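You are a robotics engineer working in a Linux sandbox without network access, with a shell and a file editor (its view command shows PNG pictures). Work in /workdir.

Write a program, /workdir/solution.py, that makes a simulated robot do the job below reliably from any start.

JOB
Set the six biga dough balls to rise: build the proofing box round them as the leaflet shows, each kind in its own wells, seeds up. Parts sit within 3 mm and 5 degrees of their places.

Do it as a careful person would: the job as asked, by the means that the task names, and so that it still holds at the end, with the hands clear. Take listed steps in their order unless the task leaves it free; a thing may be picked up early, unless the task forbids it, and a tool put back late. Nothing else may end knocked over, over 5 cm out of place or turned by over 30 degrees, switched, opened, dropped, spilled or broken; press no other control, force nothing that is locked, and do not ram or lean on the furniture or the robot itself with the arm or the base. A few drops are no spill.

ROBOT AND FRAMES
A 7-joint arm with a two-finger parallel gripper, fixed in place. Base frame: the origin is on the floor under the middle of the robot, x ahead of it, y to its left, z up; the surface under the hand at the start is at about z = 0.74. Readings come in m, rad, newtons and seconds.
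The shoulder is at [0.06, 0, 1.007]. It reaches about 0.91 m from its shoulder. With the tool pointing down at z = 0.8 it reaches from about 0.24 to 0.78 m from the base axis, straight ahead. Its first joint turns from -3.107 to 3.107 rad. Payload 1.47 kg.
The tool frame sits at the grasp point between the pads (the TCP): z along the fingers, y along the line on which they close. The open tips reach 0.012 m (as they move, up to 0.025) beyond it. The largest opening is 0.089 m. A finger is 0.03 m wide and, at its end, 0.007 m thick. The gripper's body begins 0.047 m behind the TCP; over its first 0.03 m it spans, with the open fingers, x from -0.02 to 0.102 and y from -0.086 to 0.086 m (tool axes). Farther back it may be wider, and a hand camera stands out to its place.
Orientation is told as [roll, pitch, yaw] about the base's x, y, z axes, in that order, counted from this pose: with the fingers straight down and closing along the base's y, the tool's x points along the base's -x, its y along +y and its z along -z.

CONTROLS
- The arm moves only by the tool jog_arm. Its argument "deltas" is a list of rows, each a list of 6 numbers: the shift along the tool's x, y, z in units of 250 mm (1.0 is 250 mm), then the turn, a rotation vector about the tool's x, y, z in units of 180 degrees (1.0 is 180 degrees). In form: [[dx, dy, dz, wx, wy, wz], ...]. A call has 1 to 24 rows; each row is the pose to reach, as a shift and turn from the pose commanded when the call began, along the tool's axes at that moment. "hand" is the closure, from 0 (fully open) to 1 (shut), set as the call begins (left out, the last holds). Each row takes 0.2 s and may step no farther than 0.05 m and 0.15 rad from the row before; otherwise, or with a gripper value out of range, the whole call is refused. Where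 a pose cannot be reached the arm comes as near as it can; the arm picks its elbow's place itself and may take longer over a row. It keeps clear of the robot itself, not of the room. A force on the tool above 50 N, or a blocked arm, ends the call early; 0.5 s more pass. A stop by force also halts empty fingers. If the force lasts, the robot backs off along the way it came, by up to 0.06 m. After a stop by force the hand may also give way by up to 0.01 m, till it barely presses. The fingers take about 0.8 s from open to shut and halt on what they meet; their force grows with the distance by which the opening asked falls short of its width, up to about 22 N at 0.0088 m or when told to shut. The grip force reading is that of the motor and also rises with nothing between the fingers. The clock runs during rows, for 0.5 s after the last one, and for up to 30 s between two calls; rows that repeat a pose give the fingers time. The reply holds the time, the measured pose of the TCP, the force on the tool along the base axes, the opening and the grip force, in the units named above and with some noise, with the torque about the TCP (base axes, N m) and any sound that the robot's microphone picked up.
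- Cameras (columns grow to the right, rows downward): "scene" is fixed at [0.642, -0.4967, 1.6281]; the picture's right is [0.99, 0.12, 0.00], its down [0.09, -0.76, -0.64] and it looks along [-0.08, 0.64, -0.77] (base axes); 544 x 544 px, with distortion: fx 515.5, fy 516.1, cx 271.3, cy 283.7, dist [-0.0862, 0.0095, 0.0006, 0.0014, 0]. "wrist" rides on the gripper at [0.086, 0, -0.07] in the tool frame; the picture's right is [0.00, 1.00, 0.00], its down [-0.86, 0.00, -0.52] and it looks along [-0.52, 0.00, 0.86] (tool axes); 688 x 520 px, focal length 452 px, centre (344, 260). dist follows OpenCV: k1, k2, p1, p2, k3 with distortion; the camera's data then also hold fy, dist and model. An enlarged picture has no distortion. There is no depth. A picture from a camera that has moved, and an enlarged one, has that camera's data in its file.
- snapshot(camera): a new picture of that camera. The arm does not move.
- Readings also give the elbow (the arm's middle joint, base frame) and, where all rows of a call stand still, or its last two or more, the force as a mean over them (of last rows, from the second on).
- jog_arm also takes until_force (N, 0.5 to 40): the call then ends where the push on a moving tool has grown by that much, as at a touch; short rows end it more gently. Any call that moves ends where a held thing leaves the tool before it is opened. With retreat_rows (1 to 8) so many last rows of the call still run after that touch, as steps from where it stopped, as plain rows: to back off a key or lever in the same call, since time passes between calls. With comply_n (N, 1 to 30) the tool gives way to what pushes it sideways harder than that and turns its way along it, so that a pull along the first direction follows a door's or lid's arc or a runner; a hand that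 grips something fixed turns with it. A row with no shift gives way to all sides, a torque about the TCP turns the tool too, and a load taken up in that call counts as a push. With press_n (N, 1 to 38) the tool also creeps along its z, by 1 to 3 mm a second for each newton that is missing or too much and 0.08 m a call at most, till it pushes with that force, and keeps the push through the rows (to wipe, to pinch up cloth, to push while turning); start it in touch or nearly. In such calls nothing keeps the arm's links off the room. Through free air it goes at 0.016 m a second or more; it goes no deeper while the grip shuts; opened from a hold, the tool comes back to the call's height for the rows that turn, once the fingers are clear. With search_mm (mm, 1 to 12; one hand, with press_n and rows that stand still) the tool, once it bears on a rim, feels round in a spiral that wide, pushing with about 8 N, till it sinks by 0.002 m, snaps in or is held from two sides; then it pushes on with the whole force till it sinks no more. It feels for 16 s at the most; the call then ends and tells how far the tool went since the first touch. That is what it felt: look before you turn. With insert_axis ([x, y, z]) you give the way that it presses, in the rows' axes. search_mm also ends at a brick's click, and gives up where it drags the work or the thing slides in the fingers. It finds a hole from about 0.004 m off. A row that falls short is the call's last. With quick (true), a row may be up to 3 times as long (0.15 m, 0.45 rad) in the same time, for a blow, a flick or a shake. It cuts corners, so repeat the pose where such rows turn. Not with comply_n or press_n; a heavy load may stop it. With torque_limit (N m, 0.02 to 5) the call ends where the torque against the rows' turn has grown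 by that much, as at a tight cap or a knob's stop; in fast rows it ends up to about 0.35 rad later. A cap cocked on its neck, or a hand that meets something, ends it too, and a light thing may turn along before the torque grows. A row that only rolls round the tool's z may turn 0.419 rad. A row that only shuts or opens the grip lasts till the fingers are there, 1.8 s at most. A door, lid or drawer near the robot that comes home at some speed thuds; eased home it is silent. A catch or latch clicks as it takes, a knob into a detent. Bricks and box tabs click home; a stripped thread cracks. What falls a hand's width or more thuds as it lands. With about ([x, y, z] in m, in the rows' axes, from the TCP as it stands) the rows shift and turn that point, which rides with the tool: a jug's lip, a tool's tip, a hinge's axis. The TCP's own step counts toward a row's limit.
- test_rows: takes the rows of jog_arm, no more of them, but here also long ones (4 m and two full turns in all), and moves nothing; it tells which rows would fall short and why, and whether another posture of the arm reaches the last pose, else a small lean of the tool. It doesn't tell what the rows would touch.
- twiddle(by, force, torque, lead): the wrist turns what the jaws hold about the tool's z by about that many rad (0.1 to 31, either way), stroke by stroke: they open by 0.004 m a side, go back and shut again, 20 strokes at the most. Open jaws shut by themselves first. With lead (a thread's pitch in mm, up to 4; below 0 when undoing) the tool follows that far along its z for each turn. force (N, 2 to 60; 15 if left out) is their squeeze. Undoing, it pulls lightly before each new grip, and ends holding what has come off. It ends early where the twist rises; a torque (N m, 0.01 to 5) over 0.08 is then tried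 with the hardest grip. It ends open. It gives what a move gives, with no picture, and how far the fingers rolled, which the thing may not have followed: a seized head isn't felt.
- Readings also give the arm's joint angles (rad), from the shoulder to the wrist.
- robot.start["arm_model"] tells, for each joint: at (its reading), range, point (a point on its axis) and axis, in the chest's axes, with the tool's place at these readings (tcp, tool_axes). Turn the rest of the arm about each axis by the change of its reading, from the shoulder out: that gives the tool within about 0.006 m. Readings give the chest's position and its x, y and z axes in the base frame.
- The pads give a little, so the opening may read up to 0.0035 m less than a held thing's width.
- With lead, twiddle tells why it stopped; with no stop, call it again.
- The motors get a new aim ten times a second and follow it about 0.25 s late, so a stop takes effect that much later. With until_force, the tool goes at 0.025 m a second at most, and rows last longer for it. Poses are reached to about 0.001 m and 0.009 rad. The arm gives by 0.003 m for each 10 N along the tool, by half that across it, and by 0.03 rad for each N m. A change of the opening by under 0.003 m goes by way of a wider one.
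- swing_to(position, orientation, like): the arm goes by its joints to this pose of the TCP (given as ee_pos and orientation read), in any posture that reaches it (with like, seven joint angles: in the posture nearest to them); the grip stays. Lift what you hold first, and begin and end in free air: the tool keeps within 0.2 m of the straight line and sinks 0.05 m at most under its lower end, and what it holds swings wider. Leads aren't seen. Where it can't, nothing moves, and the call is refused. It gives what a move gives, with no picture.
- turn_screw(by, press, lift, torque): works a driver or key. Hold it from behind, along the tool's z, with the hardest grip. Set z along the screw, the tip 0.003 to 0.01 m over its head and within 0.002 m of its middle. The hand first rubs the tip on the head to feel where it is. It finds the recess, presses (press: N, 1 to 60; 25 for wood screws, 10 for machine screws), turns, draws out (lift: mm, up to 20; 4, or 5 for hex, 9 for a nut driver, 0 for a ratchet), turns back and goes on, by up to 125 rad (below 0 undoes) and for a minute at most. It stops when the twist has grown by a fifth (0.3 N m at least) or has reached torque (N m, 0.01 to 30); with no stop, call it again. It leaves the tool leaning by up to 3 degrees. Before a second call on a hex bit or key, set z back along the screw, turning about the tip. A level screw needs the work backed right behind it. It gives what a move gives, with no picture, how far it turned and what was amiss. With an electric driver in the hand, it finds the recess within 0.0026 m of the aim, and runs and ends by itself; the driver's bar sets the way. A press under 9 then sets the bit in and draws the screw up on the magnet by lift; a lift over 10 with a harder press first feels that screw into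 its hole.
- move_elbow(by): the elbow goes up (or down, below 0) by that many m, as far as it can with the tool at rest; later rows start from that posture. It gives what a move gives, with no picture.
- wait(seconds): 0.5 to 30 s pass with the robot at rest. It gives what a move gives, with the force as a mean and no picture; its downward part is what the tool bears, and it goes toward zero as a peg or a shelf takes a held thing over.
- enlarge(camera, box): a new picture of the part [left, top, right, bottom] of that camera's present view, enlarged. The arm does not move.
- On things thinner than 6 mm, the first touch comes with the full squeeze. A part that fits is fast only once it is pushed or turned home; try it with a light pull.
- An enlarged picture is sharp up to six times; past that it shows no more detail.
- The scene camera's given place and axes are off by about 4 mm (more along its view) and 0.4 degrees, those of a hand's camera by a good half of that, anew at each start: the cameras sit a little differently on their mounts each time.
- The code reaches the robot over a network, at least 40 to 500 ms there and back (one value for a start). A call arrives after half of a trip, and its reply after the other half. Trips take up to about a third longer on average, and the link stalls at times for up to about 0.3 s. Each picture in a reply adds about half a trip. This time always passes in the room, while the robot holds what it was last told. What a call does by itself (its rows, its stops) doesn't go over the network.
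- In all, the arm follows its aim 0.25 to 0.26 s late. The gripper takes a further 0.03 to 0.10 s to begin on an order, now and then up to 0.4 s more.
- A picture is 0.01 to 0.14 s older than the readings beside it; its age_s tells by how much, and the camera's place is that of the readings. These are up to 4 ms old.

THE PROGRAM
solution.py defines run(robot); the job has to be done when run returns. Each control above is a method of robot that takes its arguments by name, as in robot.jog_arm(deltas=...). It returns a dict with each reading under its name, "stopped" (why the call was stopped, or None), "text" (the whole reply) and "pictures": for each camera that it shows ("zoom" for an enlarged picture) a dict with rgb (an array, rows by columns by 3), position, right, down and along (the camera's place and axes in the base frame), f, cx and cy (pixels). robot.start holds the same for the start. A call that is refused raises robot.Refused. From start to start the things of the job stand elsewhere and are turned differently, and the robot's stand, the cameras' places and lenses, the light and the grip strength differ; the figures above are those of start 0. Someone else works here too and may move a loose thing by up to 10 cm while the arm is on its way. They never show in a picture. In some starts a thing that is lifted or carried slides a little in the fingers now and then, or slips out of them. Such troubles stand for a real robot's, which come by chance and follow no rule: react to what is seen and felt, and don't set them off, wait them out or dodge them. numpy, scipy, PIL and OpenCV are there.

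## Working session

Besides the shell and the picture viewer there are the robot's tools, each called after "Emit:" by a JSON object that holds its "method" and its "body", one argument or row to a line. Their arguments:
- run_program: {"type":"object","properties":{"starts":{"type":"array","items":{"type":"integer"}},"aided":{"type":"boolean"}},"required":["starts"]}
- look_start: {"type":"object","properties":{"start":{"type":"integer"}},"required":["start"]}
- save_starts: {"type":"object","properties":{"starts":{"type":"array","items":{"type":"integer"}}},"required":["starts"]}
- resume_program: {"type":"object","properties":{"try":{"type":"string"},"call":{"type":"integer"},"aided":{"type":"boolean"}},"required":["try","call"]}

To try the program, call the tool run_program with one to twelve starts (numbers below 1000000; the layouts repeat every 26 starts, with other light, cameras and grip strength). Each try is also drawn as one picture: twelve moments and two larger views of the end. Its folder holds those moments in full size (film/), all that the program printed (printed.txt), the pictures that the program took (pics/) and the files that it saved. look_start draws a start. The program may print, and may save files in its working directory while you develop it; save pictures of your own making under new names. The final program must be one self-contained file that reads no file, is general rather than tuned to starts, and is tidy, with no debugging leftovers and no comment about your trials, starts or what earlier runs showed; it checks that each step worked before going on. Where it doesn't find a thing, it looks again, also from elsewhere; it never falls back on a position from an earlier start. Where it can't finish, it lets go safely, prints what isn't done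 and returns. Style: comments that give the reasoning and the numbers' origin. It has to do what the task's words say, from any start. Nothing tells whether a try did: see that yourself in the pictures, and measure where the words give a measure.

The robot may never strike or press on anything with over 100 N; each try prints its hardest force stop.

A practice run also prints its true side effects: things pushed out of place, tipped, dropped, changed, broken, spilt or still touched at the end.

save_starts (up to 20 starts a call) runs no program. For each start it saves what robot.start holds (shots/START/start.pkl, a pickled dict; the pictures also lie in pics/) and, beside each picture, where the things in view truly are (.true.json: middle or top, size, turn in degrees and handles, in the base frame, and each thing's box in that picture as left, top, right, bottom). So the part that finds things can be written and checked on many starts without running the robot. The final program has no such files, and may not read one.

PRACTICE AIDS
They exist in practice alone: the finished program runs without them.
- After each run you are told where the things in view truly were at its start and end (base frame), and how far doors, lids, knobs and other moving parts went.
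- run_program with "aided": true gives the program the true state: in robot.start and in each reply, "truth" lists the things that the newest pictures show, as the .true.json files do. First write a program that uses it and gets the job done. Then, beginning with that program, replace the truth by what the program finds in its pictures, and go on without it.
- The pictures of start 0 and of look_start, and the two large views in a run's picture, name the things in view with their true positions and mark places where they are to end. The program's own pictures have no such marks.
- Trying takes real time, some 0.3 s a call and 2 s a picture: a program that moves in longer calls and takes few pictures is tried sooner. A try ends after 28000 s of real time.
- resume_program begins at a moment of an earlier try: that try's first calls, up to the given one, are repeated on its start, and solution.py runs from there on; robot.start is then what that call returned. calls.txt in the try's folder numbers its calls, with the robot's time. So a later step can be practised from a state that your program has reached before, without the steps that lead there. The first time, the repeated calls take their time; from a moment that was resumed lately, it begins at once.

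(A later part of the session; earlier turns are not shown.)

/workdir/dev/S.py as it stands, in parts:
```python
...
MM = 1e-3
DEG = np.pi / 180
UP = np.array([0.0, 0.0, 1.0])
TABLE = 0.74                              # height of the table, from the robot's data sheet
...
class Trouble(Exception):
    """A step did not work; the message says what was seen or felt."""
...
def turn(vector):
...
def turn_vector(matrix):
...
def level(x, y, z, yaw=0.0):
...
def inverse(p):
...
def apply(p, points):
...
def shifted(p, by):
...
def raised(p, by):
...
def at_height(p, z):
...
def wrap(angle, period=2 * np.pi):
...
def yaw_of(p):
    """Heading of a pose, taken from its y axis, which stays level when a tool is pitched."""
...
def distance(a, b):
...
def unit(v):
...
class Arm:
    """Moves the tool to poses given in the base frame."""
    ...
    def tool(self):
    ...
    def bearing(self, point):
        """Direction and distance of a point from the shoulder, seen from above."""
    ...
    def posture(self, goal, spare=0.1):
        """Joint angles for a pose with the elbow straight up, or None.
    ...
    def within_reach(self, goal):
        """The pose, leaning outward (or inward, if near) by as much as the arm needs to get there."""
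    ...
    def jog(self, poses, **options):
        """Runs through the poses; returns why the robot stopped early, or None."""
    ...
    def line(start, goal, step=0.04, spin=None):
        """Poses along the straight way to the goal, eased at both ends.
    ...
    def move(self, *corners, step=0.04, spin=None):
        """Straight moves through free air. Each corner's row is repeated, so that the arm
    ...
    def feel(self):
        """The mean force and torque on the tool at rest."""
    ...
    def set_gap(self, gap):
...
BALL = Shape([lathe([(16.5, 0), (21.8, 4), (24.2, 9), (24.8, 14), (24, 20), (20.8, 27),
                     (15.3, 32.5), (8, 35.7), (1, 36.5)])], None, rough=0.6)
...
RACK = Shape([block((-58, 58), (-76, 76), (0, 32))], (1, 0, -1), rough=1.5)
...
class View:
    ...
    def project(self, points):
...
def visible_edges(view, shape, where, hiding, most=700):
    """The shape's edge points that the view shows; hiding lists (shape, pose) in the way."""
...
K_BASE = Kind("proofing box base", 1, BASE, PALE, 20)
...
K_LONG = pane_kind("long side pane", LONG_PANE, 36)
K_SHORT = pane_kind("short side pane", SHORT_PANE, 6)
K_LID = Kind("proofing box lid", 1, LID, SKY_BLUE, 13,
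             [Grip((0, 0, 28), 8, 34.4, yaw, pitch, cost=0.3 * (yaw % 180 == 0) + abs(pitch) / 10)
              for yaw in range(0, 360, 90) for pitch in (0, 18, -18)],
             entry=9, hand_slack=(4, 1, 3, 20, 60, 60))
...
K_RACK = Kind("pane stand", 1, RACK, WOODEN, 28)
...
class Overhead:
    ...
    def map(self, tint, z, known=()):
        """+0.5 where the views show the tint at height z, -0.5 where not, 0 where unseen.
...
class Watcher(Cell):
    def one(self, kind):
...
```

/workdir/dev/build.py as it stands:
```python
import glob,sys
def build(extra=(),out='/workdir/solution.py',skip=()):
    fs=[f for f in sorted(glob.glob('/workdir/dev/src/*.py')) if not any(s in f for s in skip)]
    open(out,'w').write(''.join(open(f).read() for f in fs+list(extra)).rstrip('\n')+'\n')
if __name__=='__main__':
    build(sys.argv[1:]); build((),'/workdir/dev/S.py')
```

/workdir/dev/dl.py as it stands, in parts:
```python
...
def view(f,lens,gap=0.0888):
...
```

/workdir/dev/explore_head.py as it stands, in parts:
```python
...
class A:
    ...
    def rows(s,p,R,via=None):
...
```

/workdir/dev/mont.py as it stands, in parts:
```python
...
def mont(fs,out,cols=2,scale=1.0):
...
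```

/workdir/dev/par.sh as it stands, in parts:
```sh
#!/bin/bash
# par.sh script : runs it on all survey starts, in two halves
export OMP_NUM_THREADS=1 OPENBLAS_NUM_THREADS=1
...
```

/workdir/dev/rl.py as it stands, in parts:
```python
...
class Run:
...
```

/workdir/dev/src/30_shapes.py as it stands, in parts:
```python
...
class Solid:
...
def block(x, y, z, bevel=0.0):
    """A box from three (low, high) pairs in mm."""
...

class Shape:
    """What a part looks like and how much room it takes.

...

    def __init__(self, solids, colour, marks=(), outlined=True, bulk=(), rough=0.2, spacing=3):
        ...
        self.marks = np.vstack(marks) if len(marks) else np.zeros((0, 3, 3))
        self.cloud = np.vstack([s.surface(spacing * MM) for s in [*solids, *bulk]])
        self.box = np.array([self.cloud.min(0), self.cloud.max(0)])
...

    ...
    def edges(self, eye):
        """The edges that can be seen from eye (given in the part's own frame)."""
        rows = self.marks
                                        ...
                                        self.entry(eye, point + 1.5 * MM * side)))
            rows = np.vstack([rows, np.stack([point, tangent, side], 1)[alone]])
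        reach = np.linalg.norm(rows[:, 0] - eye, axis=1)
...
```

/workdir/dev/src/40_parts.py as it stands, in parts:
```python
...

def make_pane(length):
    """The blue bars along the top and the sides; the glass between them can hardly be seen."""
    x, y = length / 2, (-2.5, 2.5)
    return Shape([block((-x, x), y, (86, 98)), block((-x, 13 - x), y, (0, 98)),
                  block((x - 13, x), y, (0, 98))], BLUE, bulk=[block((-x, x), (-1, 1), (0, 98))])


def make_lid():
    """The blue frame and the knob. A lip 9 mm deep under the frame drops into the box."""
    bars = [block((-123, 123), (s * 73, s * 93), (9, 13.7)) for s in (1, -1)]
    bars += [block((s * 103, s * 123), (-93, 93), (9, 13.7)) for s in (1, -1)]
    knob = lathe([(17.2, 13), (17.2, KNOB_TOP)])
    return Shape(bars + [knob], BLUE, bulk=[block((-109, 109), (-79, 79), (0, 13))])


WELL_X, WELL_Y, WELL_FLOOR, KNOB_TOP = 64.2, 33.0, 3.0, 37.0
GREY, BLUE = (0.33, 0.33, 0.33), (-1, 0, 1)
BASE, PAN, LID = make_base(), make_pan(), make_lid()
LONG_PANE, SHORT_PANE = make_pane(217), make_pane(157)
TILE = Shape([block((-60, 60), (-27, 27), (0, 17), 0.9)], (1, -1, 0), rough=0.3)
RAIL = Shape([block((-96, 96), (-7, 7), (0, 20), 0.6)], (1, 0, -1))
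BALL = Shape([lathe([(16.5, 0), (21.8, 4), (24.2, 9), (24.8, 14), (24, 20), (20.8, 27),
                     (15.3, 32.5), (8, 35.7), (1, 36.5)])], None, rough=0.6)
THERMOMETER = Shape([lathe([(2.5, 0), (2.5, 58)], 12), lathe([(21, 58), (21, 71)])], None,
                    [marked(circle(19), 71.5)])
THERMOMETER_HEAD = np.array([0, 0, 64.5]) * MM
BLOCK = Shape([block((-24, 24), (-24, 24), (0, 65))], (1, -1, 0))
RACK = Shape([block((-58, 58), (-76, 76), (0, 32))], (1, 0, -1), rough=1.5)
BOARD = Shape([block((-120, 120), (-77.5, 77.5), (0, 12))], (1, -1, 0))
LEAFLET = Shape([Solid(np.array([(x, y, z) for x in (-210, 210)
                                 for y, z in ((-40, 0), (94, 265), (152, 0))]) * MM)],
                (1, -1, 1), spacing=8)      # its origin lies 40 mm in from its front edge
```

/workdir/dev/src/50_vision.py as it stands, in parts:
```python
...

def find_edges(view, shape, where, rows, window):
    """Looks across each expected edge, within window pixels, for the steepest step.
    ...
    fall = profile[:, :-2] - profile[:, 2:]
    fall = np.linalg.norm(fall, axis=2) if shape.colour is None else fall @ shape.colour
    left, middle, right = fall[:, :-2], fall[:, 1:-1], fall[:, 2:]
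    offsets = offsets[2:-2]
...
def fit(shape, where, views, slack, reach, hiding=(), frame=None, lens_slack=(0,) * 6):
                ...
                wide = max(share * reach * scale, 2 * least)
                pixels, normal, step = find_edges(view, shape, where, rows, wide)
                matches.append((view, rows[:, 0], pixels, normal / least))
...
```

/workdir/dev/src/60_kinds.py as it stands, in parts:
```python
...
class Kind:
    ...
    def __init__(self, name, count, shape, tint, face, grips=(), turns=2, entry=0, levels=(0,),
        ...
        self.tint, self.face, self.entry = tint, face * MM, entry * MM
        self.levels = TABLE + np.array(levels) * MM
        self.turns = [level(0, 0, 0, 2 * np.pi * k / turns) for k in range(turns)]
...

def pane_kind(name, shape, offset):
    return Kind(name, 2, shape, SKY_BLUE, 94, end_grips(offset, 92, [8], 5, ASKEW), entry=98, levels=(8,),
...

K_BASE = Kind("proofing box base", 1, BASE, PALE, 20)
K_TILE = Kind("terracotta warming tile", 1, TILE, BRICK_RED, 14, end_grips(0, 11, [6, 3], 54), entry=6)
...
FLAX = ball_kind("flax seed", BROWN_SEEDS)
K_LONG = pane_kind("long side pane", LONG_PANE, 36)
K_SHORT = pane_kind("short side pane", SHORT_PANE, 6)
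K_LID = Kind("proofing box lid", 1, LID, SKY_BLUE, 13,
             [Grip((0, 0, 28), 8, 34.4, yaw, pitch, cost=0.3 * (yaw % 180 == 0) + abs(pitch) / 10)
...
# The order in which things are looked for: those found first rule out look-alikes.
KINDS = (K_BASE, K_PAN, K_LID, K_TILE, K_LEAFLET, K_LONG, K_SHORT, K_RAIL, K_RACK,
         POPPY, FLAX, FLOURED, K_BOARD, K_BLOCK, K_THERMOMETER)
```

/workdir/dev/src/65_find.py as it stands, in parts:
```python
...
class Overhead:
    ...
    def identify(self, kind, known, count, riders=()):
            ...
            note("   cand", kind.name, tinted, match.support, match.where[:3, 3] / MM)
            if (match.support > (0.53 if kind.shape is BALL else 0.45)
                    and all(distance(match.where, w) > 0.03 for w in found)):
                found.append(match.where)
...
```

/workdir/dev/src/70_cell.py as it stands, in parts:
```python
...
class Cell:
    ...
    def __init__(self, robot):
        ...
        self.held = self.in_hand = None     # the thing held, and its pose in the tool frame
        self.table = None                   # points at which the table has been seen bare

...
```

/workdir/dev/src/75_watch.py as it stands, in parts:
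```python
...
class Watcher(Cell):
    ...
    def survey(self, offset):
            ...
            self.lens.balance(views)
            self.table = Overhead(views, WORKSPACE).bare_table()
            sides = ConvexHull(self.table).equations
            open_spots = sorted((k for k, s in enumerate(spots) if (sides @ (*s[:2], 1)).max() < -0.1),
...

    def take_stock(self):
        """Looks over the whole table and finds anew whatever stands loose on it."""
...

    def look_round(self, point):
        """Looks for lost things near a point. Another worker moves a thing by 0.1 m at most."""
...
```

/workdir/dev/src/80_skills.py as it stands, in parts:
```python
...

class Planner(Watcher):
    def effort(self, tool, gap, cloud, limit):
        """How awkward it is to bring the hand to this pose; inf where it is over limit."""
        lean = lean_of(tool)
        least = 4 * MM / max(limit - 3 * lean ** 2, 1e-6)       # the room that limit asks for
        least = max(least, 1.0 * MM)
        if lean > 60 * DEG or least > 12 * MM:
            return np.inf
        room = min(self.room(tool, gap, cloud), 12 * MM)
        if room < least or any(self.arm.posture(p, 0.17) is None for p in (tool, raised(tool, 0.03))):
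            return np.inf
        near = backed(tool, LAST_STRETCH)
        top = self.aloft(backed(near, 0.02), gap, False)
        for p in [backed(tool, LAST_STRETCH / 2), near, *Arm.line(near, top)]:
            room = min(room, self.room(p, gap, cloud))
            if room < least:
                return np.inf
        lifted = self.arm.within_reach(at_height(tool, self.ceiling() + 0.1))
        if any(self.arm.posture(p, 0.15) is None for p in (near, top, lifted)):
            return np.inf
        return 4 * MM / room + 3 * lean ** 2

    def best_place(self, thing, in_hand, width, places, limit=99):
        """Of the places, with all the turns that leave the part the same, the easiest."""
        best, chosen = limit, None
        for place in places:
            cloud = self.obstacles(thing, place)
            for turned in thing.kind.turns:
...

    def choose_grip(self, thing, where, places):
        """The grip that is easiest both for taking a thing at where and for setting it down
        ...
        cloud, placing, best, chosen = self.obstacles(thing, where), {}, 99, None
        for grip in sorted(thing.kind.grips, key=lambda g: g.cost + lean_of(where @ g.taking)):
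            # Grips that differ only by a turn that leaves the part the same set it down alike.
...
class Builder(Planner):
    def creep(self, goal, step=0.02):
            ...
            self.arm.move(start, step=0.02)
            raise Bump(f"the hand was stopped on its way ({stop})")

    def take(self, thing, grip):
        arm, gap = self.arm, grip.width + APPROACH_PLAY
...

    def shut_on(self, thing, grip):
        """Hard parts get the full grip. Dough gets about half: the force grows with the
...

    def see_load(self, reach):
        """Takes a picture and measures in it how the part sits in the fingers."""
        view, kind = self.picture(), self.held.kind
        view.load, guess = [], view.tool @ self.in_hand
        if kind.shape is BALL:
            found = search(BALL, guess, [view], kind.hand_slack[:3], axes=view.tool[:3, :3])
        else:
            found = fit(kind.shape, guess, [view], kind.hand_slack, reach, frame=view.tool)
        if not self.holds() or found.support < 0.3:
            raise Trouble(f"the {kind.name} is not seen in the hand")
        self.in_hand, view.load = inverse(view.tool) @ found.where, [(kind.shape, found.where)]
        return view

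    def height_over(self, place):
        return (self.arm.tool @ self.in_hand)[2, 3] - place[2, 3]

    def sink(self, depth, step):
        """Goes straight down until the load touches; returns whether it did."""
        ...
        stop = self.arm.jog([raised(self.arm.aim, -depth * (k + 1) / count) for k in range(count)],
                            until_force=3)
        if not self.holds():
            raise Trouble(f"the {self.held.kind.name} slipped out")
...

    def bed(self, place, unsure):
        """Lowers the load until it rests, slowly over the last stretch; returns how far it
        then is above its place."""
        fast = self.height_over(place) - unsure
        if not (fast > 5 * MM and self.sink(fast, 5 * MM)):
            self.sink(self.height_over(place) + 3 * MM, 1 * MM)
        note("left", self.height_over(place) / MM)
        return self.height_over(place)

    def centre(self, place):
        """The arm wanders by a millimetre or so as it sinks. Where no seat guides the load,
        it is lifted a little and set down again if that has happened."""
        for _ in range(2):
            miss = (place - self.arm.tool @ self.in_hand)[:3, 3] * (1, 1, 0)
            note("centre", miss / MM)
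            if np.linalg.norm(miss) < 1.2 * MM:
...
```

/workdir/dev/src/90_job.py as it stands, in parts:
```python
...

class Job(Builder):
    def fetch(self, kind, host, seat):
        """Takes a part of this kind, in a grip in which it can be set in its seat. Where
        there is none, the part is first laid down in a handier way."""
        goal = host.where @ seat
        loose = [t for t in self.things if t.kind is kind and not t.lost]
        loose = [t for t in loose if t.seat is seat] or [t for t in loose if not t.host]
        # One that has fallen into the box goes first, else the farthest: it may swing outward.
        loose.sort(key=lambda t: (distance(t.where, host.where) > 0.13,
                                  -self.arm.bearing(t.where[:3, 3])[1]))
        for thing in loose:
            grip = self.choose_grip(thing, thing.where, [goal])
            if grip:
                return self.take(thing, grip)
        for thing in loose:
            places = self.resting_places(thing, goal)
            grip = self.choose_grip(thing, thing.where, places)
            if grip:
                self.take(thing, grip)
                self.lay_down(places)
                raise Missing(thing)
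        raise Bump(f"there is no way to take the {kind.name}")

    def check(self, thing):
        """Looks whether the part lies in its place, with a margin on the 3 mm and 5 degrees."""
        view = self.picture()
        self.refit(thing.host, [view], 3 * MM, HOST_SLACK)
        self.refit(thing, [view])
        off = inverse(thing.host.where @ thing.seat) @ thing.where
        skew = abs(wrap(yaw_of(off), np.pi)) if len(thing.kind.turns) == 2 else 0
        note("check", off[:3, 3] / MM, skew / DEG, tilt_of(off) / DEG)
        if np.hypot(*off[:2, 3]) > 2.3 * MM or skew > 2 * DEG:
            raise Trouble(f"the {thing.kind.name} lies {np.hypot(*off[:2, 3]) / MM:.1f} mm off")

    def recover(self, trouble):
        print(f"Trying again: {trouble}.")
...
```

View /workdir/v/a.png

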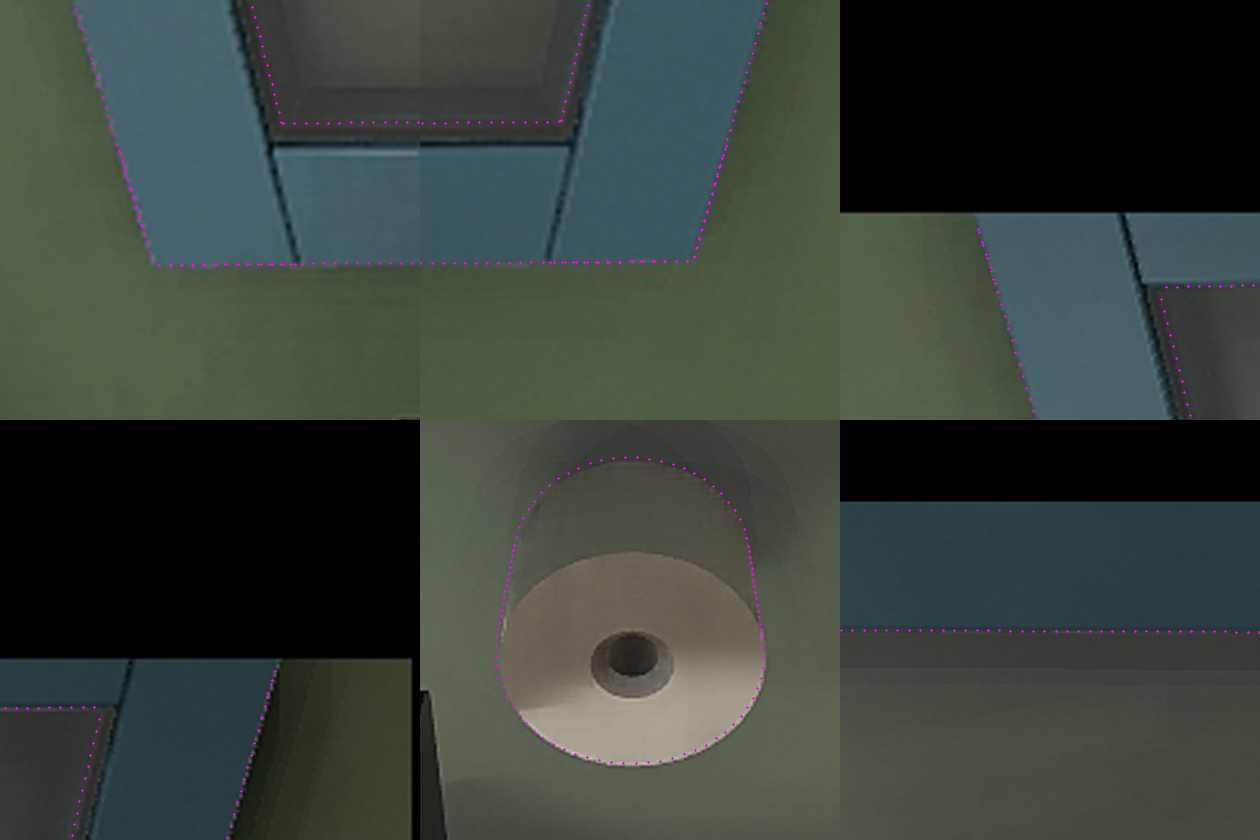

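```bash
cd /workdir && cat > dev/t34.py <<'E'
from t29 import *
for n in map(int,sys.argv[1:]):
    c=scene(n); panes=[t for t in c.things if t.kind in(K_LONG,K_SHORT)]
    panes.sort(key=lambda t:c.arm.bearing(t.where[:3,3])[1])
    mid=np.mean([t.where[:3,3] for t in panes],0); nrm=unit(panes[0].where[:3,3]-panes[-1].where[:3,3])
    rack=level(*mid[:2],TABLE,yaw_of(panes[0].where)); R=c.one(K_RACK)
    need=[]
    for t in panes:
        for d in range(0,150,5):
            w=shifted(t.where,nrm*d*MM)
            if any(all(c.arm.posture(p,sp) is not None for p,sp in((w@g.tool,SP),(raised(w@g.tool,.03),SP))) for g in t.kind.grips if g.cost<1 for SP in[.12]): break
        need.append(d)
    pts=np.vstack([apply(rack,RACK.cloud)]+[t.cloud for t in panes]); out=[]
    for k in(K_LID,K_BASE):
        o=c.one(k); tree=KDTree(o.cloud)
        out.append(next((d for d in range(0,200,5) if tree.query((pts+nrm*d*MM)[::3],distance_upper_bound=.004)[0].min()<.004),999))
    print(n,''.join(t.kind.name[0] for t in panes),'need',need,'room lid,base',out,'rack err',None if R.lost else (inverse(rack)@R.where)[:2,3].round(3),'angle %.0f'%(wrap(np.arctan2(*-nrm[1::-1])-c.arm.bearing(mid)[0])/DEG),flush=True)
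E
dev/par.sh dev/t34.py
```

```text
26 ssll need [0, 0, 0, 0] room lid,base [30, 999] rack err None angle -30
27 ssll need [0, 0, 0, 0] room lid,base [25, 999] rack err None angle -31
28 ssll need [0, 0, 0, 0] room lid,base [25, 999] rack err None angle -37
29 ssll need [0, 0, 0, 0] room lid,base [35, 155] rack err None angle -5
30 ssll need [0, 0, 0, 40] room lid,base [30, 999] rack err None angle -41
31 ssll need [0, 0, 0, 0] room lid,base [35, 999] rack err None angle -13
32 ssll need [0, 0, 0, 0] room lid,base [55, 195] rack err None angle 1
33 ssll need [0, 0, 0, 0] room lid,base [30, 999] rack err None angle -9
34 ssll need [0, 0, 0, 15] room lid,base [70, 999] rack err None angle -17
35 ssll need [0, 0, 0, 25] room lid,base [35, 999] rack err None angle -34
36 ssll need [0, 0, 0, 0] room lid,base [30, 999] rack err None angle -31
37 ssll need [0, 0, 0, 40] room lid,base [40, 999] rack err None angle -12
38 ssll need [0, 0, 0, 0] room lid,base [40, 999] rack err None angle -33
39 ssll need [0, 0, 0, 10] room lid,base [20, 130] rack err None angle -17
40 ssll need [0, 0, 0, 0] room lid,base [70, 145] rack err None angle 3
41 ssll need [0, 0, 0, 0] room lid,base [30, 160] rack err None angle -14
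42 ssll need [0, 0, 0, 0] room lid,base [20, 999] rack err None angle -20
43 ssll need [0, 0, 0, 15] room lid,base [35, 999] rack err None angle -13
44 ssll need [0, 0, 20, 60] room lid,base [35, 999] rack err None angle -7
45 ssll need [0, 0, 0, 20] room lid,base [55, 999] rack err None angle 4
46 ssll need [0, 0, 0, 40] room lid,base [35, 999] rack err None angle -16
47 ssll need [0, 0, 0, 35] room lid,base [20, 999] rack err None angle -27
48 ssll need [0, 0, 0, 0] room lid,base [20, 999] rack err None angle -21
49 ssll need [0, 0, 30, 70] room lid,base [50, 999] rack err None angle -20
50 ssll need [0, 0, 0, 0] room lid,base [50, 999] rack err None angle -34
51 ssll need [0, 0, 15, 55] room lid,base [25, 999] rack err None angle -34
```

```bash
cd /workdir && python3 - <<'E'
import re
def sub(f,a,b,n=1):
    p='/workdir/dev/src/'+f; s=open(p).read(); assert s.count(a)>=1,(f,a); 
    if n==1: assert s.count(a)==1,(f,a,s.count(a))
    open(p,'w').write(s.replace(a,b))
open('/workdir/dev/ed.py','w').write('''def sub(f,a,b,n=1):
    p='/workdir/dev/src/'+f; s=open(p).read(); assert s.count(a)>=1,(f,a)
    if n==1: assert s.count(a)==1,(f,a,s.count(a))
    open(p,'w').write(s.replace(a,b))
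def between(f,a,b,new):
    p='/workdir/dev/src/'+f; s=open(p).read(); i=s.index(a); j=s.index(b,i) if b else len(s)
    open(p,'w').write(s[:i]+new+s[j:])
''')
E
cd /workdir/dev && python3 - <<'E'
from ed import *
between('30_shapes.py','class Shape:','        self.cloud =','''GREY, BLUE = (0.33, 0.33, 0.33), (-1, 0, 1)


def coloured(rows, colour):
    return np.concatenate([rows, np.broadcast_to(colour, (len(rows), 1, 3))], 1)


class Shape:
    """What a part looks like and how much room it takes.

    solids give its outline; colour is the mix of R, G and B that is higher on the part than
    beside it (0: any change of colour is an edge). marks are further edges of that colour,
    shades those between bright and dark. rough tells how exact the edges are (mm)."""

    def __init__(self, solids, colour, marks=(), shades=(), outlined=True, bulk=(), rough=0.2,
                 spacing=3):
        self.solids, self.colour, self.outlined, self.rough = solids, colour, outlined, rough * MM
        self.marks = np.vstack([np.zeros((0, 4, 3))] + [coloured(rows, colour) for rows in marks]
                               + [coloured(rows, GREY) for rows in shades])
''')
sub('30_shapes.py','rows = np.vstack([rows, np.stack([point, tangent, side], 1)[alone]])','rows = np.vstack([rows, coloured(np.stack([point, tangent, side], 1)[alone], self.colour)])')
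sub('30_shapes.py','"""The edges that can be seen from eye (given in the part\'s own frame)."""','"""Rows of (point, tangent, outward direction, colour) on the edges that can be seen\n        from eye, all in the part\'s own frame."""')
sub('50_vision.py','''    fall = np.linalg.norm(fall, axis=2) if shape.colour is None else fall @ shape.colour
''','''    fall = np.where(rows[:, 3].any(1, keepdims=True), np.sum(fall * rows[:, 3:], 2),
                    np.linalg.norm(fall, axis=2))
''')
sub('50_vision.py','def find_edges(view, shape, where, rows, window)','def find_edges(view, where, rows, window)')
sub('50_vision.py','find_edges(view, shape, where, rows, wide)','find_edges(view, where, rows, wide)')
sub('40_parts.py','GREY, BLUE = (0.33, 0.33, 0.33), (-1, 0, 1)\n','')
sub('40_parts.py','(1, 36.5)])], None, rough','(1, 36.5)])], 0, rough')
sub('40_parts.py','(21, 71)])], None,','(21, 71)])], 0,')
between('40_parts.py','def make_pane','WELL_X, WELL_Y, WELL_FLOOR','''def make_pane(length):
    """The blue bars along the top and the sides; the glass between them can hardly be seen.
    Where the bars meet, a dark seam crosses the top."""
    x, y = length / 2, (-2.5, 2.5)
    bars = [block((-x, x), y, (86, 98)), block((-x, 12 - x), y, (0, 98)), block((x - 12, x), y, (0, 98))]
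    seams = [marked(rectangle((at - 0.3, at + 0.3), (-2, 2))[k:] + [(at - 0.3, -2)], 98, -1, False)[:3]
             for at in (x - 12, 12 - x) for k in (1, 3)]
    return Shape(bars, BLUE, shades=seams, bulk=[block((-x, x), (-1, 1), (0, 98))])


def make_lid():
    """The blue frame, flush with the glass, and the knob's pale top with its hole. A lip
    9 mm deep under the frame drops into the box."""
    outer, inner = np.array(CORNERS) * (123, 93), np.array(CORNERS) * (103, 73)
    bars = [Solid(np.array([(*ring[k + j], z) for j in (-1, 0)
                            for ring, z in ((outer, 9), (outer, 13.7), (inner, 13.7))]) * MM)
            for k in range(4)]
    knob = [marked(circle(17.1), KNOB_TOP), marked(circle(5.3), KNOB_TOP, -1)]
    return Shape(bars, BLUE, shades=knob,
                 bulk=[block((-109, 109), (-79, 79), (0, 13)), lathe([(17.2, 13), (17.2, KNOB_TOP)])])


''')
sub('40_parts.py','''    seams = [marked(rectangle((at - 0.3, at + 0.3), (-2, 2))[k:] + [(at - 0.3, -2)], 98, -1, False)[:3]
             for at in (x - 12, 12 - x) for k in (1, 3)]
''','''    seams = [marked([(at + 0.3 * side, -2), (at + 0.3 * side, 2)], 98, -side, False)
             for at in (x - 12, 12 - x) for side in (1, -1)]
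''')
E
cd /workdir; python3 dev/build.py dev/x_debug.py dev/x_run.py; grep -n "edges\|rows" dev/dl.py | head; cat > dev/t33.py <<'E'
from t32 import *
r=Run('020_start26')
for e in r.fits:
    if e[1]=='LONG_PANE' and len(e[4])==1 and e[4][0] in(27,35,38,49,60,68,71,85,208):
        v=r.view(e[4][0]); f=fit(LONG_PANE,e[2],[v],e[8],3*MM,frame=e[7])
        rel=lambda w:'%s %s'%((inverse(v.tool)@w)[:3,3]/MM,(w[2,:2]/MM))
        print(e[4],'old',rel(e[3]),'new',rel(f.where),'%.2f %.2f'%f[1:])
r=Run('020_start49'); ims=[]
for e in r.fits:
    if e[1]=='LID' and e[4][-1] in(296,298):
        f=fit(LID,e[2],[r.view(n) for n in e[4]],e[8],6*MM,frame=e[7]); print(e[3][:3,3]/MM,f.where[:3,3]/MM,yaw_of(f.where)/DEG,f[1:])
w=f.where
for n,P in ((296,(.113,.083,.013)),(296,(0,0,.03)),(298,(0,0,.03))):
    ims.append(zoom(r,n,apply(w,P),28,parts=[(LID,w)]))
mont(ims,'v/a.png',3,1)
E
python3 dev/t33.py
```

```text
39:        rows=S.visible_edges(v,sh,w,hiding)
40:        if not len(rows): continue
41:        px=(v.project(S.apply(w,rows[:,0]))[0]+0.5)*scale-0.5; allp.append(px)
[27] old [-36.04   1.44 168.81] [  2.44 -23.36] new [-36.09   1.44 168.8 ] [  2.7  -23.36] 0.98 0.93
[35] old [-36.25  -0.4  112.46] [ 9.46 -2.07] new [-36.78  -0.43 112.16] [ 1.28 -1.96] 1.00 1.00
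[38] old [-37.49  -0.33 111.57] [-11.48   0.81] new [-37.51  -0.32 111.76] [-12.35   0.78] 0.99 0.98
[49] old [-37.25   0.22 111.47] [  2.18 -10.9 ] new [-37.36   0.19 111.74] [ -0.3  -10.82] 0.99 0.98
[60] old [-37.08   0.48 111.56] [-0.21  5.38] new [-37.14   0.47 111.53] [-1.03  5.4 ] 0.99 0.98
[68] old [-35.59   0.73 113.1 ] [15.48 -5.61] new [-35.63   0.71 113.26] [14.34 -5.56] 1.00 1.00
[71] old [-36.75   0.61 111.96] [-11.83  -3.16] new [-36.86   0.59 112.01] [-13.58  -3.12] 0.99 0.98
[85] old [-36.99   0.26 111.54] [-2.46  5.15] new [-36.91   0.26 111.56] [-1.14  5.14] 0.99 0.98
[208] old [-38.85   0.11 150.3 ] [0.86 0.61] new [-36.45   0.02 150.32] [ 0.97 -0.33] 0.69 0.12
[ 28.52 577.92 739.82] [ 28.52 577.95 739.81] -55.61677978177717 (np.float64(0.925764192139738), np.float64(0.8468468468468469))
[ 29.4  578.44 740.27] [ 29.42 578.44 740.12] -55.722493161502875 (np.float64(0.7323452484742807), np.float64(0.7663551401869159))
```

View /workdir/v/a.png

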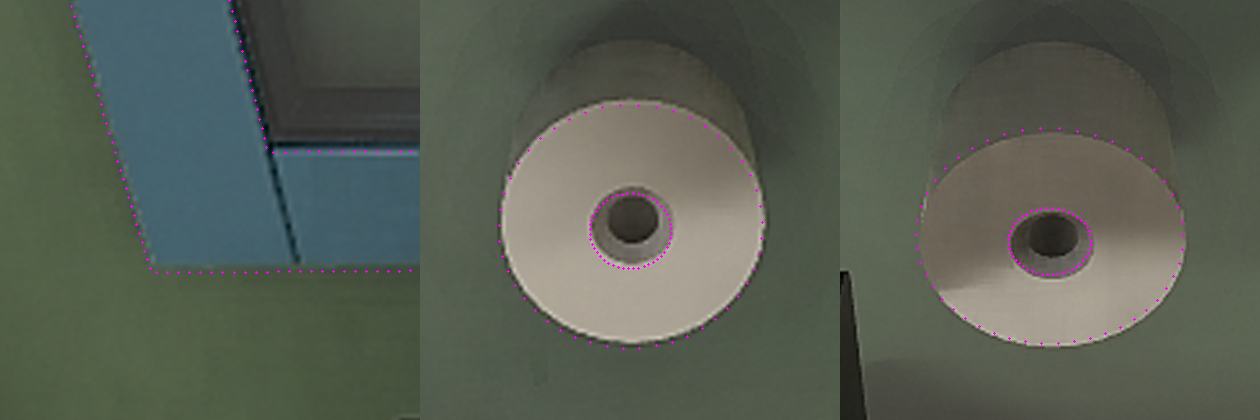

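```bash
cd /workdir && cat > dev/t33.py <<'E'
from t32 import *
r=Run('020_start26'); ims=[]
for n in (35,38,49,60,68,71,85):
    v=r.view(n); a=v.raw[10:150,314:374]; ims.append(cv2.resize(a,None,fx=3,fy=5,interpolation=cv2.INTER_NEAREST))
    col=v.raw[:,341:346].astype(float).mean(1); d=col@(-1,0,1)
    print(n,'end',np.argmax(np.diff(d[20:70]))+20,'seam',col[85:140].sum(1).argmin()+85, (inverse(v.tool)@v.reported)[:3,3]/MM, turn_vector(inverse(v.tool)@v.reported)/MM)
mont(ims,'v/a.png',7,1)
E
python3 dev/t33.py
```

```text
35 end 45 seam 133 [ 86.41   0.36 -70.73] [-424.6  -425.34 1529.99]
38 end 45 seam 137 [ 86.34   0.38 -70.53] [-424.6  -425.41 1528.29]
49 end 44 seam 134 [ 86.34   0.19 -70.86] [-425.56 -425.22 1529.74]
60 end 44 seam 128 [ 86.48   0.33 -70.76] [-426.52 -424.39 1530.06]
68 end 43 seam 139 [ 86.19   0.47 -70.8 ] [-423.92 -424.89 1529.82]
71 end 43 seam 138 [ 86.27   0.47 -70.99] [-425.22 -425.33 1529.53]
85 end 43 seam 139 [ 86.12   0.33 -71.06] [-425.98 -425.03 1529.86]
```

View /workdir/v/a.png

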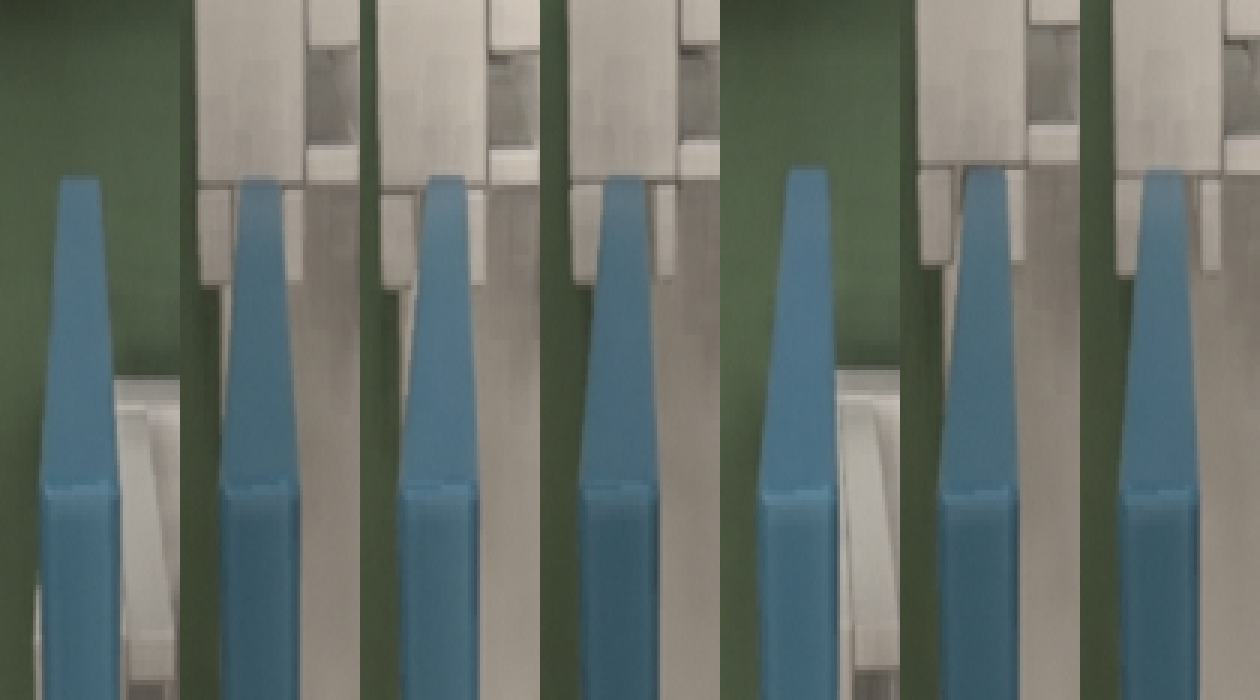

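```bash
cd /workdir && cat > dev/t33.py <<'E'
from t32 import *
r=Run('020_start26')
for e in r.fits:
    if e[1]=='LONG_PANE' and len(e[4])==1 and e[4][0] in(35,38,68,71):
        v=r.view(e[4][0]); f=fit(LONG_PANE,e[2],[v],e[8],3*MM,frame=e[7]); w=f.where; L=inverse(v.tool)@w
        s=np.sign(L[0,0])
        print(e[4],'corner bottom',apply(L,(s*.1085,0,0))/MM,'top',apply(L,(s*.1085,0,.098))/MM,'pitch',L[2,0]*s/MM)
        rows=visible_edges(v,LONG_PANE,w,[]); px,nrm,st=find_edges(v,w,rows,3); res=np.sum((px-v.project(apply(w,rows[:,0]))[0])*nrm,1)
        cr=np.abs(rows[:,1,1])>.7
        print('   cross',np.c_[rows[cr,0][:,::2]/MM,res[cr],st[cr]].round(1).tolist())
        for name,m in(('vert',np.abs(rows[:,1,2])>.7),('long',np.abs(rows[:,1,0])>.7)):
            k=np.argsort(rows[m,0,2]+s*rows[m,0,0]); print('  ',name,m.sum(),[round(float(a.mean()),2) for a in np.array_split(res[m][k],8)])
E
python3 dev/t33.py
```

```text
[35] corner bottom [ 71.72  -0.02 112.24] top [71.79  0.27 14.24] pitch 0.7371659075604964
   cross [[96.8, 98.0, -0.6, 13.1], [96.8, 98.0, -0.5, 12.1], [96.8, 98.0, -0.4, 12.6], [96.2, 98.0, 0.3, 14.0], [96.2, 98.0, -0.5, 13.8], [96.2, 98.0, -0.4, 15.0], [108.5, 0.0, 2.2, 12.2], [108.5, 0.0, 2.3, 13.1], [108.5, 0.0, 2.1, 11.6]]
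   vert 146 [0.03, 0.07, 0.14, 0.03, -0.02, -0.03, -0.05, -0.22]
   long 76 [-0.17, -0.01, 0.05, 0.11, -0.01, -0.06, -0.19, 0.07]
[38] corner bottom [ 70.99  -0.01 112.55] top [71.71  0.27 14.56] pitch 7.355922608462818
   cross [[96.8, 98.0, -0.6, 12.1], [96.8, 98.0, -0.4, 10.6], [96.8, 98.0, -0.3, 10.4], [96.2, 98.0, 0.2, 12.9], [96.2, 98.0, -0.5, 11.5], [96.2, 98.0, -0.4, 12.8], [108.5, 0.0, -3.2, 0.0], [108.5, 0.0, -3.3, 0.0], [108.5, 0.0, -1.7, 1.2]]
   vert 146 [0.05, -0.01, 0.1, -0.1, -0.17, -0.15, 0.1, 0.08]
   long 76 [-0.14, -0.06, 0.05, 0.09, 0.15, 0.11, 0.15, 0.1]
[68] corner bottom [ 72.86   1.1  111.7 ] top [71.46  0.25 13.72] pitch -14.352961144913607
   cross [[96.8, 98.0, -0.8, 11.1], [96.8, 98.0, -0.8, 10.4], [96.8, 98.0, -0.3, 11.0], [96.2, 98.0, 0.4, 13.6], [96.2, 98.0, -0.4, 15.9], [96.2, 98.0, -0.4, 17.7], [108.5, 0.0, 0.4, 13.6], [108.5, 0.0, 0.5, 15.2], [108.5, 0.0, 0.5, 12.9]]
   vert 146 [-0.16, -0.19, -0.14, -0.03, 0.09, -0.06, -0.04, -0.04]
   long 76 [0.03, -0.01, -0.11, 0.06, 0.03, 0.12, 0.07, 0.12]
[71] corner bottom [ 71.64   1.02 111.75] top [71.41  0.33 13.75] pitch -2.4319189071128684
   cross [[96.8, 98.0, -0.9, 9.7], [96.8, 98.0, -0.8, 8.7], [96.8, 98.0, -0.3, 9.6], [96.2, 98.0, 0.5, 12.6], [96.2, 98.0, -0.4, 13.8], [96.2, 98.0, -0.4, 15.4], [108.5, 0.0, -3.3, 0.0], [108.5, 0.0, -2.1, 0.6], [108.5, 0.0, -1.4, 0.7]]
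   vert 146 [0.05, 0.04, -0.1, -0.06, -0.05, -0.06, 0.18, -0.0]
   long 76 [-0.03, -0.01, -0.07, 0.13, 0.03, 0.12, 0.13, 0.09]
```

```bash
cd /workdir/dev && python3 - <<'E'
from ed import *
between('40_parts.py','def make_pane','def make_lid','''def make_pane(length):
    """The blue bars along the top and the sides; the glass between them can hardly be seen.

    Seen from above, only the lower ends and the dark seams between the bars tell where the
    pane is lengthwise. They are short, so they are counted several times."""
    x, y = length / 2, (-2.5, 2.5)
    bars = [block((-x, x), y, (86, 98)), block((-x, 12 - x), y, (0, 98)), block((x - 12, x), y, (0, 98))]
    ends = [marked([(s * x, -2), (s * x, 2)], 0, s, False) for s in (1, -1)]
    seams = [marked([(at + 0.2 * s, -2), (at + 0.2 * s, 2)], 98, -s, False)
             for at in (x - 12, 12 - x) for s in (1, -1)]
    return Shape(bars, BLUE, 6 * ends, 3 * seams, bulk=[block((-x, x), (-1, 1), (0, 98))])


''')
E
cd /workdir; python3 dev/build.py dev/x_debug.py dev/x_run.py; python3 dev/t33.py | grep corner
```

```text
[35] corner bottom [ 72.48  -0.01 112.18] top [71.59  0.27 14.19] pitch -9.001023162707877
[38] corner bottom [ 72.16   0.01 112.55] top [71.49  0.27 14.55] pitch -6.838809961638537
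[68] corner bottom [ 73.03   1.11 111.5 ] top [71.39  0.25 13.52] pitch -16.7052553113289
[71] corner bottom [ 72.82   1.09 111.71] top [71.2   0.32 13.73] pitch -16.52639453528658
```

```bash
cd /workdir/dev && python3 - <<'E'
from ed import *
between('60_kinds.py','def pane_kind','K_BASE =','''def pane_kind(name, shape):
    """The camera stands 86 mm out from the fingers and has to see the pane's end face. Grips
    nearer to the end, or leaning along the pane, reach farther where the stand is askew."""
    grips = [Grip((s * (shape.box[1, 0] / MM - from_end), 0, 92), 8, 5, 90 - 90 * s, pitch, cost=cost)
             for from_end, pitch, cost in ((72, 0, 0), (48, 0, 0.5), (48, -18, 1)) for s in (1, -1)]
    return Kind(name, 2, shape, SKY_BLUE, 94, grips, entry=98, levels=(8,),
                rest_slack=(8, 8, 1, 20, 4, 80))


''')
sub('60_kinds.py','LONG_PANE, 36)','LONG_PANE)'); sub('60_kinds.py','SHORT_PANE, 6)','SHORT_PANE)')
sub('60_kinds.py','K_LONG, K_SHORT, K_RAIL, K_RACK,','K_LONG, K_SHORT, K_RACK, K_RAIL,')
sub('60_kinds.py','K_LID = Kind','PANES = (K_LONG, K_SHORT)\nK_LID = Kind')

# planner
between('80_skills.py','class Planner','    def best_place','''class Planner(Watcher):
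    def reaches(self, tool):
        """Whether the arm can work at this pose and lift a part from there."""
        if any(self.arm.posture(p, 0.16) is None for p in (tool, raised(tool, 0.03))):
            return False
        lifted = self.arm.within_reach(at_height(tool, self.ceiling() + 0.1))
        return all(self.arm.posture(p) is not None for p in (backed(tool, LAST_STRETCH), lifted))

    def effort(self, tool, gap, cloud, limit):
        """How awkward it is to bring the hand to this pose; inf where it is over limit."""
        lean = lean_of(tool)
        least = 4 * MM / max(limit - 3 * lean ** 2, 1e-6)       # the room that limit asks for
        least = max(least, 1.0 * MM)
        if lean > 60 * DEG or least > 12 * MM:
            return np.inf
        room = min(self.room(tool, gap, cloud), 12 * MM)
        if room < least or not self.reaches(tool):
            return np.inf
        near = backed(tool, LAST_STRETCH)
        top = self.aloft(backed(near, 0.02), gap, False)
        for p in [backed(tool, LAST_STRETCH / 2), near, *Arm.line(near, top)]:
            room = min(room, self.room(p, gap, cloud))
            if room < least:
                return np.inf
        return np.inf if self.arm.posture(top) is None else 4 * MM / room + 3 * lean ** 2

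''')
between('80_skills.py','    def take(self, thing, grip):','    def shut_on','''    def grasp(self, thing, grip):
        """Closes the hand on a thing, measuring its place twice on the way down; returns the
        force on the empty hand."""
        arm, gap = self.arm, grip.width + APPROACH_PLAY
        self.rise()
        if abs(arm.asked_gap - gap) > 1 * MM:
            arm.set_gap(gap)
        self.travel(self.aloft(backed(thing.where @ grip.taking, LAST_STRETCH + 0.02), gap, False))
        views = [self.picture()]
        self.refit(thing, views)
        self.creep(backed(thing.where @ grip.taking, LAST_STRETCH))
        views.append(self.picture())
        self.refit(thing, views, 3 * MM)
        empty = arm.feel()
        self.creep(thing.where @ grip.taking, 5 * MM)
        self.shut_on(thing, grip)
        return empty

    def take(self, thing, grip):
        arm, empty = self.arm, self.grasp(thing, grip)
        self.held, self.grip = thing, grip
        self.in_hand = inverse(arm.tool) @ thing.where @ grip.taking @ inverse(grip.tool)
        self.taken_from, thing.host, thing.seat = thing.where, None, None
        arm.move(raised(arm.aim, 0.03), step=0.012)
        weight = empty[2] - arm.feel()[2]
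        note("weight", weight)
        # A pane weighs under 1 N. If it jams in its slot, the stand's 3 N come up with it.
        if thing.kind in PANES and weight > 2.3:
            self.sink(0.03, 2 * MM, 8)
            self.open_and_leave(grip.width + APPROACH_PLAY)
            raise Missing(thing)
        self.rise()
        self.see_load(6 * MM)

''')
between('80_skills.py','    def see_load','    def height_over','''    def see_load(self, reach):
        """Takes a picture and measures in it how the part sits in the fingers."""
        view, kind = self.picture(), self.held.kind
        view.load, guess = [], view.tool @ self.in_hand
        if kind.shape is BALL:
            found = search(BALL, guess, [view], kind.hand_slack[:3], axes=view.tool[:3, :3])
        else:
            found = fit(kind.shape, guess, [view], kind.hand_slack, reach, frame=view.tool)
        if not self.holds() or found.support < 0.3:
            raise Trouble(f"the {kind.name} is not seen in the hand")
        self.in_hand, view.load = inverse(view.tool) @ found.where, [(kind.shape, found.where)]
        return view

''')
sub('80_skills.py','def sink(self, depth, step):','def sink(self, depth, step, force=3):')
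sub('80_skills.py','''                            until_force=3)
''','''                            until_force=force)
''')
between('80_skills.py','    def bed(self','    def centre','''    def bed(self, place, unsure):
        """Lowers the load until it rests, slowly over the last stretch; returns how far it
        then is above its place. In a slot it may rub, so it is pushed harder there."""
        force = 7 if self.held.kind.entry > 0.02 else 3
        for _ in range(5):
            before = self.height_over(place)
            if not (before - unsure > 5 * MM and self.sink(before - unsure, 5 * MM, force)):
                self.sink(self.height_over(place) + 3 * MM, 1 * MM, force)
            left = self.height_over(place)
            note("left", left / MM)
            if left < unsure - 2 * MM or left > before - 1 * MM:
                break
        return left

''')
sub('80_skills.py','''            raise Bump(f"the hand was stopped on its way ({stop})")''','''            raise Bump("the hand touched something on its way")''')

# job
sub('90_job.py','''class Job(Builder):
''','''class Job(Builder):
    drawn = 0.0                             # how far the pane stand has been drawn nearer

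    def set_stand(self):
        """A pane can only be drawn straight out of its slot, and an upright hand may not
        reach the far ones. Then the stand is slid nearer by its nearest pane, and slid back
        before the last panes leave it."""
        arm = self.arm
        panes = [t for t in self.things if t.kind in PANES and not t.host and not t.lost]
        handle = min(panes, key=lambda t: arm.bearing(t.where[:3, 3])[1])
        inward = turn(UP * yaw_of(handle.where))[:, 1]
        inward *= np.sign(inward @ (arm.pivots[0] - handle.where[:3, 3]))

        def grips(pane, drawn):
            where = shifted(pane.where, inward * (drawn - self.drawn))
            return [grip for grip in pane.kind.grips if self.reaches(where @ grip.tool)]

        needed = next((d for d in np.arange(0, 0.13, 0.01) if all(grips(t, d) for t in panes)), 0)
        if needed > self.drawn + 2 * MM or (needed < self.drawn - 0.015 and len(panes) <= 2):
            needed += 5 * MM * (needed > 0)
            grip = self.choose_grip(handle, handle.where, [handle.where], grips(handle, needed))
            if not grip:
                raise Bump("there is no way to slide the pane stand")
            self.grasp(handle, grip)
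            start = arm.tool
            arm.jog(Arm.line(arm.aim, shifted(arm.aim, inward * (needed - self.drawn)), 5 * MM),
                    until_force=15)
            slid = inward @ (arm.tool - start)[:3, 3]
            note("slid", slid / MM, needed / MM)
            self.drawn += slid
            for thing in panes + [self.one(K_RACK)]:
                thing.where = shifted(thing.where, inward * slid)
            self.open_and_leave(grip.width + APPROACH_PLAY)

''')
sub('90_job.py','''        # One that has fallen into the box goes first, else the farthest: it may swing outward.
        loose.sort(key=lambda t: (distance(t.where, host.where) > 0.13,
                                  -self.arm.bearing(t.where[:3, 3])[1]))
''','''        # One that has fallen into the box goes first. The outer panes go before the inner
        # ones, as the stand tips and jams when its last pane is drawn from an end.
        loose.sort(key=lambda t: (distance(t.where, host.where) > 0.13,
                                  -distance(t.where, self.one(K_RACK).where)))
        if kind in PANES and loose and not loose[0].host:
            self.set_stand()
''')
sub('80_skills.py','def choose_grip(self, thing, where, places):','def choose_grip(self, thing, where, places, grips=None):')
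sub('80_skills.py','''        for grip in sorted(thing.kind.grips, key=lambda g: g.cost + lean_of(where @ g.taking)):''','''        grips = thing.kind.grips if grips is None else grips
        for grip in sorted(grips, key=lambda g: g.cost + lean_of(where @ g.taking)):''')

# watch
sub('75_watch.py','''            self.table = Overhead(views, WORKSPACE).bare_table()
''','''            bare = Overhead(views, WORKSPACE).bare_table()
            self.table = np.unique(np.vstack([self.table, bare]), axis=0)
''')
sub('70_cell.py','self.table = None                   #','self.table = np.zeros((0, 2))       #')
between('75_watch.py','    def take_stock','    def look_round','''    def confirm(self, views):
        """Measures anew all that stands loose; what is in view but not in its place is lost."""
        for thing in self.others(None):
            if not (thing.lost or thing.host):
                found = pin_down(thing.kind, thing.where, views, self.in_the_way(thing))
                if found.support > thing.kind.proof:
                    self.relocate(thing, found.where)
                elif found.support:
                    note("LOST", thing.kind.name, found.support)
                    thing.lost = True

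    def take_stock(self):
        """Looks over the whole table, if need be a second time from other places."""
        views = []
        for offset in (0, 0.19):
            views += self.survey(offset)
            self.confirm(views)
            self.seek(views, self.table)
            if not self.lacking():
                break
        return views

''')
sub('65_find.py','''            if (match.support > (0.53 if kind.shape is BALL else 0.45)
                    and all(distance(match.where, w) > 0.03 for w in found)):''','''            if match.support > kind.proof and all(distance(match.where, w) > 0.03 for w in found):''')
sub('60_kinds.py','''        self.levels = TABLE''','''        self.proof = 0.53 if shape is BALL else 0.45    # the support that tells it from look-alikes
        self.levels = TABLE''')
E
cd /workdir; python3 dev/build.py dev/x_debug.py dev/x_run.py; cat > dev/t31.py <<'E'
from t30 import *
np.set_printoptions(precision=2)
for n in(29,42,32):
    c=scene(n); t=c.one(K_TILE); print(t.where[:3,3],yaw_of(t.where)/DEG); why(c,t,t.where,3)
    for g in t.kind.grips[:6]: print('    place',c.best_place(t,inverse(g.tool),g.width,[c.one(K_BASE).where@STEPS[0][2]])[0])
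E
python3 dev/t31.py
```

```text
[0.3  0.01 0.74] -88.0
   lean 0 w54 room 6.6 [ 0.04 -0.31  0.    3.07 -0.    0.38 -1.56] [ 0.04 -0.48  0.    3.06 -0.    0.57 -1.56] [ 0.04 -0.87  0.    2.71 -0.    1.3  -1.56] inf
   lean 0 w54 room 9.6 [ 0.04 -0.33  0.    3.07 -0.    0.4  -1.56] [ 0.04 -0.49  0.    3.05 -0.    0.58 -1.56] [ 0.04 -0.87  0.    2.71 -0.    1.3  -1.56] inf
   lean 0 w54 room 6.6 [ 0.04 -0.31  0.    3.07 -0.    0.38  1.58] [ 0.04 -0.48  0.    3.06 -0.    0.57  1.58] [ 0.04 -0.87  0.    2.71 -0.    1.3   1.58] inf
    place 0.6951277750608229
    place 3.401637275601161
    place 3.401637275601161
    place 0.4569163439116496
    place 1.3151057385722282
    place 1.3151057385722265
[0.41 0.12 0.74] 128.0
   lean 0 w54 room 0.0 [ 0.31  0.1   0.    2.61 -0.    0.43  1.22] [ 0.31  0.01  0.    2.6  -0.    0.53  1.22] [ 0.32 -0.33  0.    2.36 -0.    1.11  1.22] inf
   lean 0 w54 room 0.0 [ 0.31  0.09  0.    2.61 -0.    0.44  1.22] [ 0.31 -0.    0.    2.6  -0.    0.54  1.22] [ 0.32 -0.33  0.    2.36 -0.    1.11  1.22] inf
   lean 0 w54 room 0.0 [ 0.31  0.1   0.    2.61 -0.    0.43 -1.92] [ 0.31  0.01  0.    2.6  -0.    0.53 -1.92] [ 0.32 -0.33  0.    2.36 -0.    1.11 -1.92] inf
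    place 0.6951277750608229
    place 3.4016372756010758
    place 3.4016372756012667
    place 0.4569163439116496
    place 1.3151057385722031
    place 1.315105738572204
[0.45 0.07 0.74] -51.0
   lean 18 w54 room 3.0 [ 0.07  0.27  0.    2.33  0.38  0.76 -2.48] [ 0.06  0.19  0.    2.33  0.35  0.84 -2.45] [ 0.03 -0.09  0.    2.11  0.26  1.32 -2.31] 1.6085029831571485
   lean 18 w54 room 3.0 [0.07 0.27 0.   2.33 0.38 0.76 0.66] [0.06 0.19 0.   2.33 0.35 0.84 0.69] [ 0.03 -0.09  0.    2.11  0.26  1.32  0.83] 1.6085029831571245
   lean 18 w54 room 1.8 [ 0.07  0.27  0.    2.34  0.38  0.75 -2.49] [ 0.06  0.2   0.    2.33  0.35  0.83 -2.45] [ 0.04 -0.09  0.    2.12  0.26  1.32 -2.31] 2.502692951269355
    place 0.6951277750608236
    place 3.4016372756013733
    place 3.4016372756012676
    place 0.45691634391165026
    place 1.3151057385722345
    place 1.3151057385722291
```

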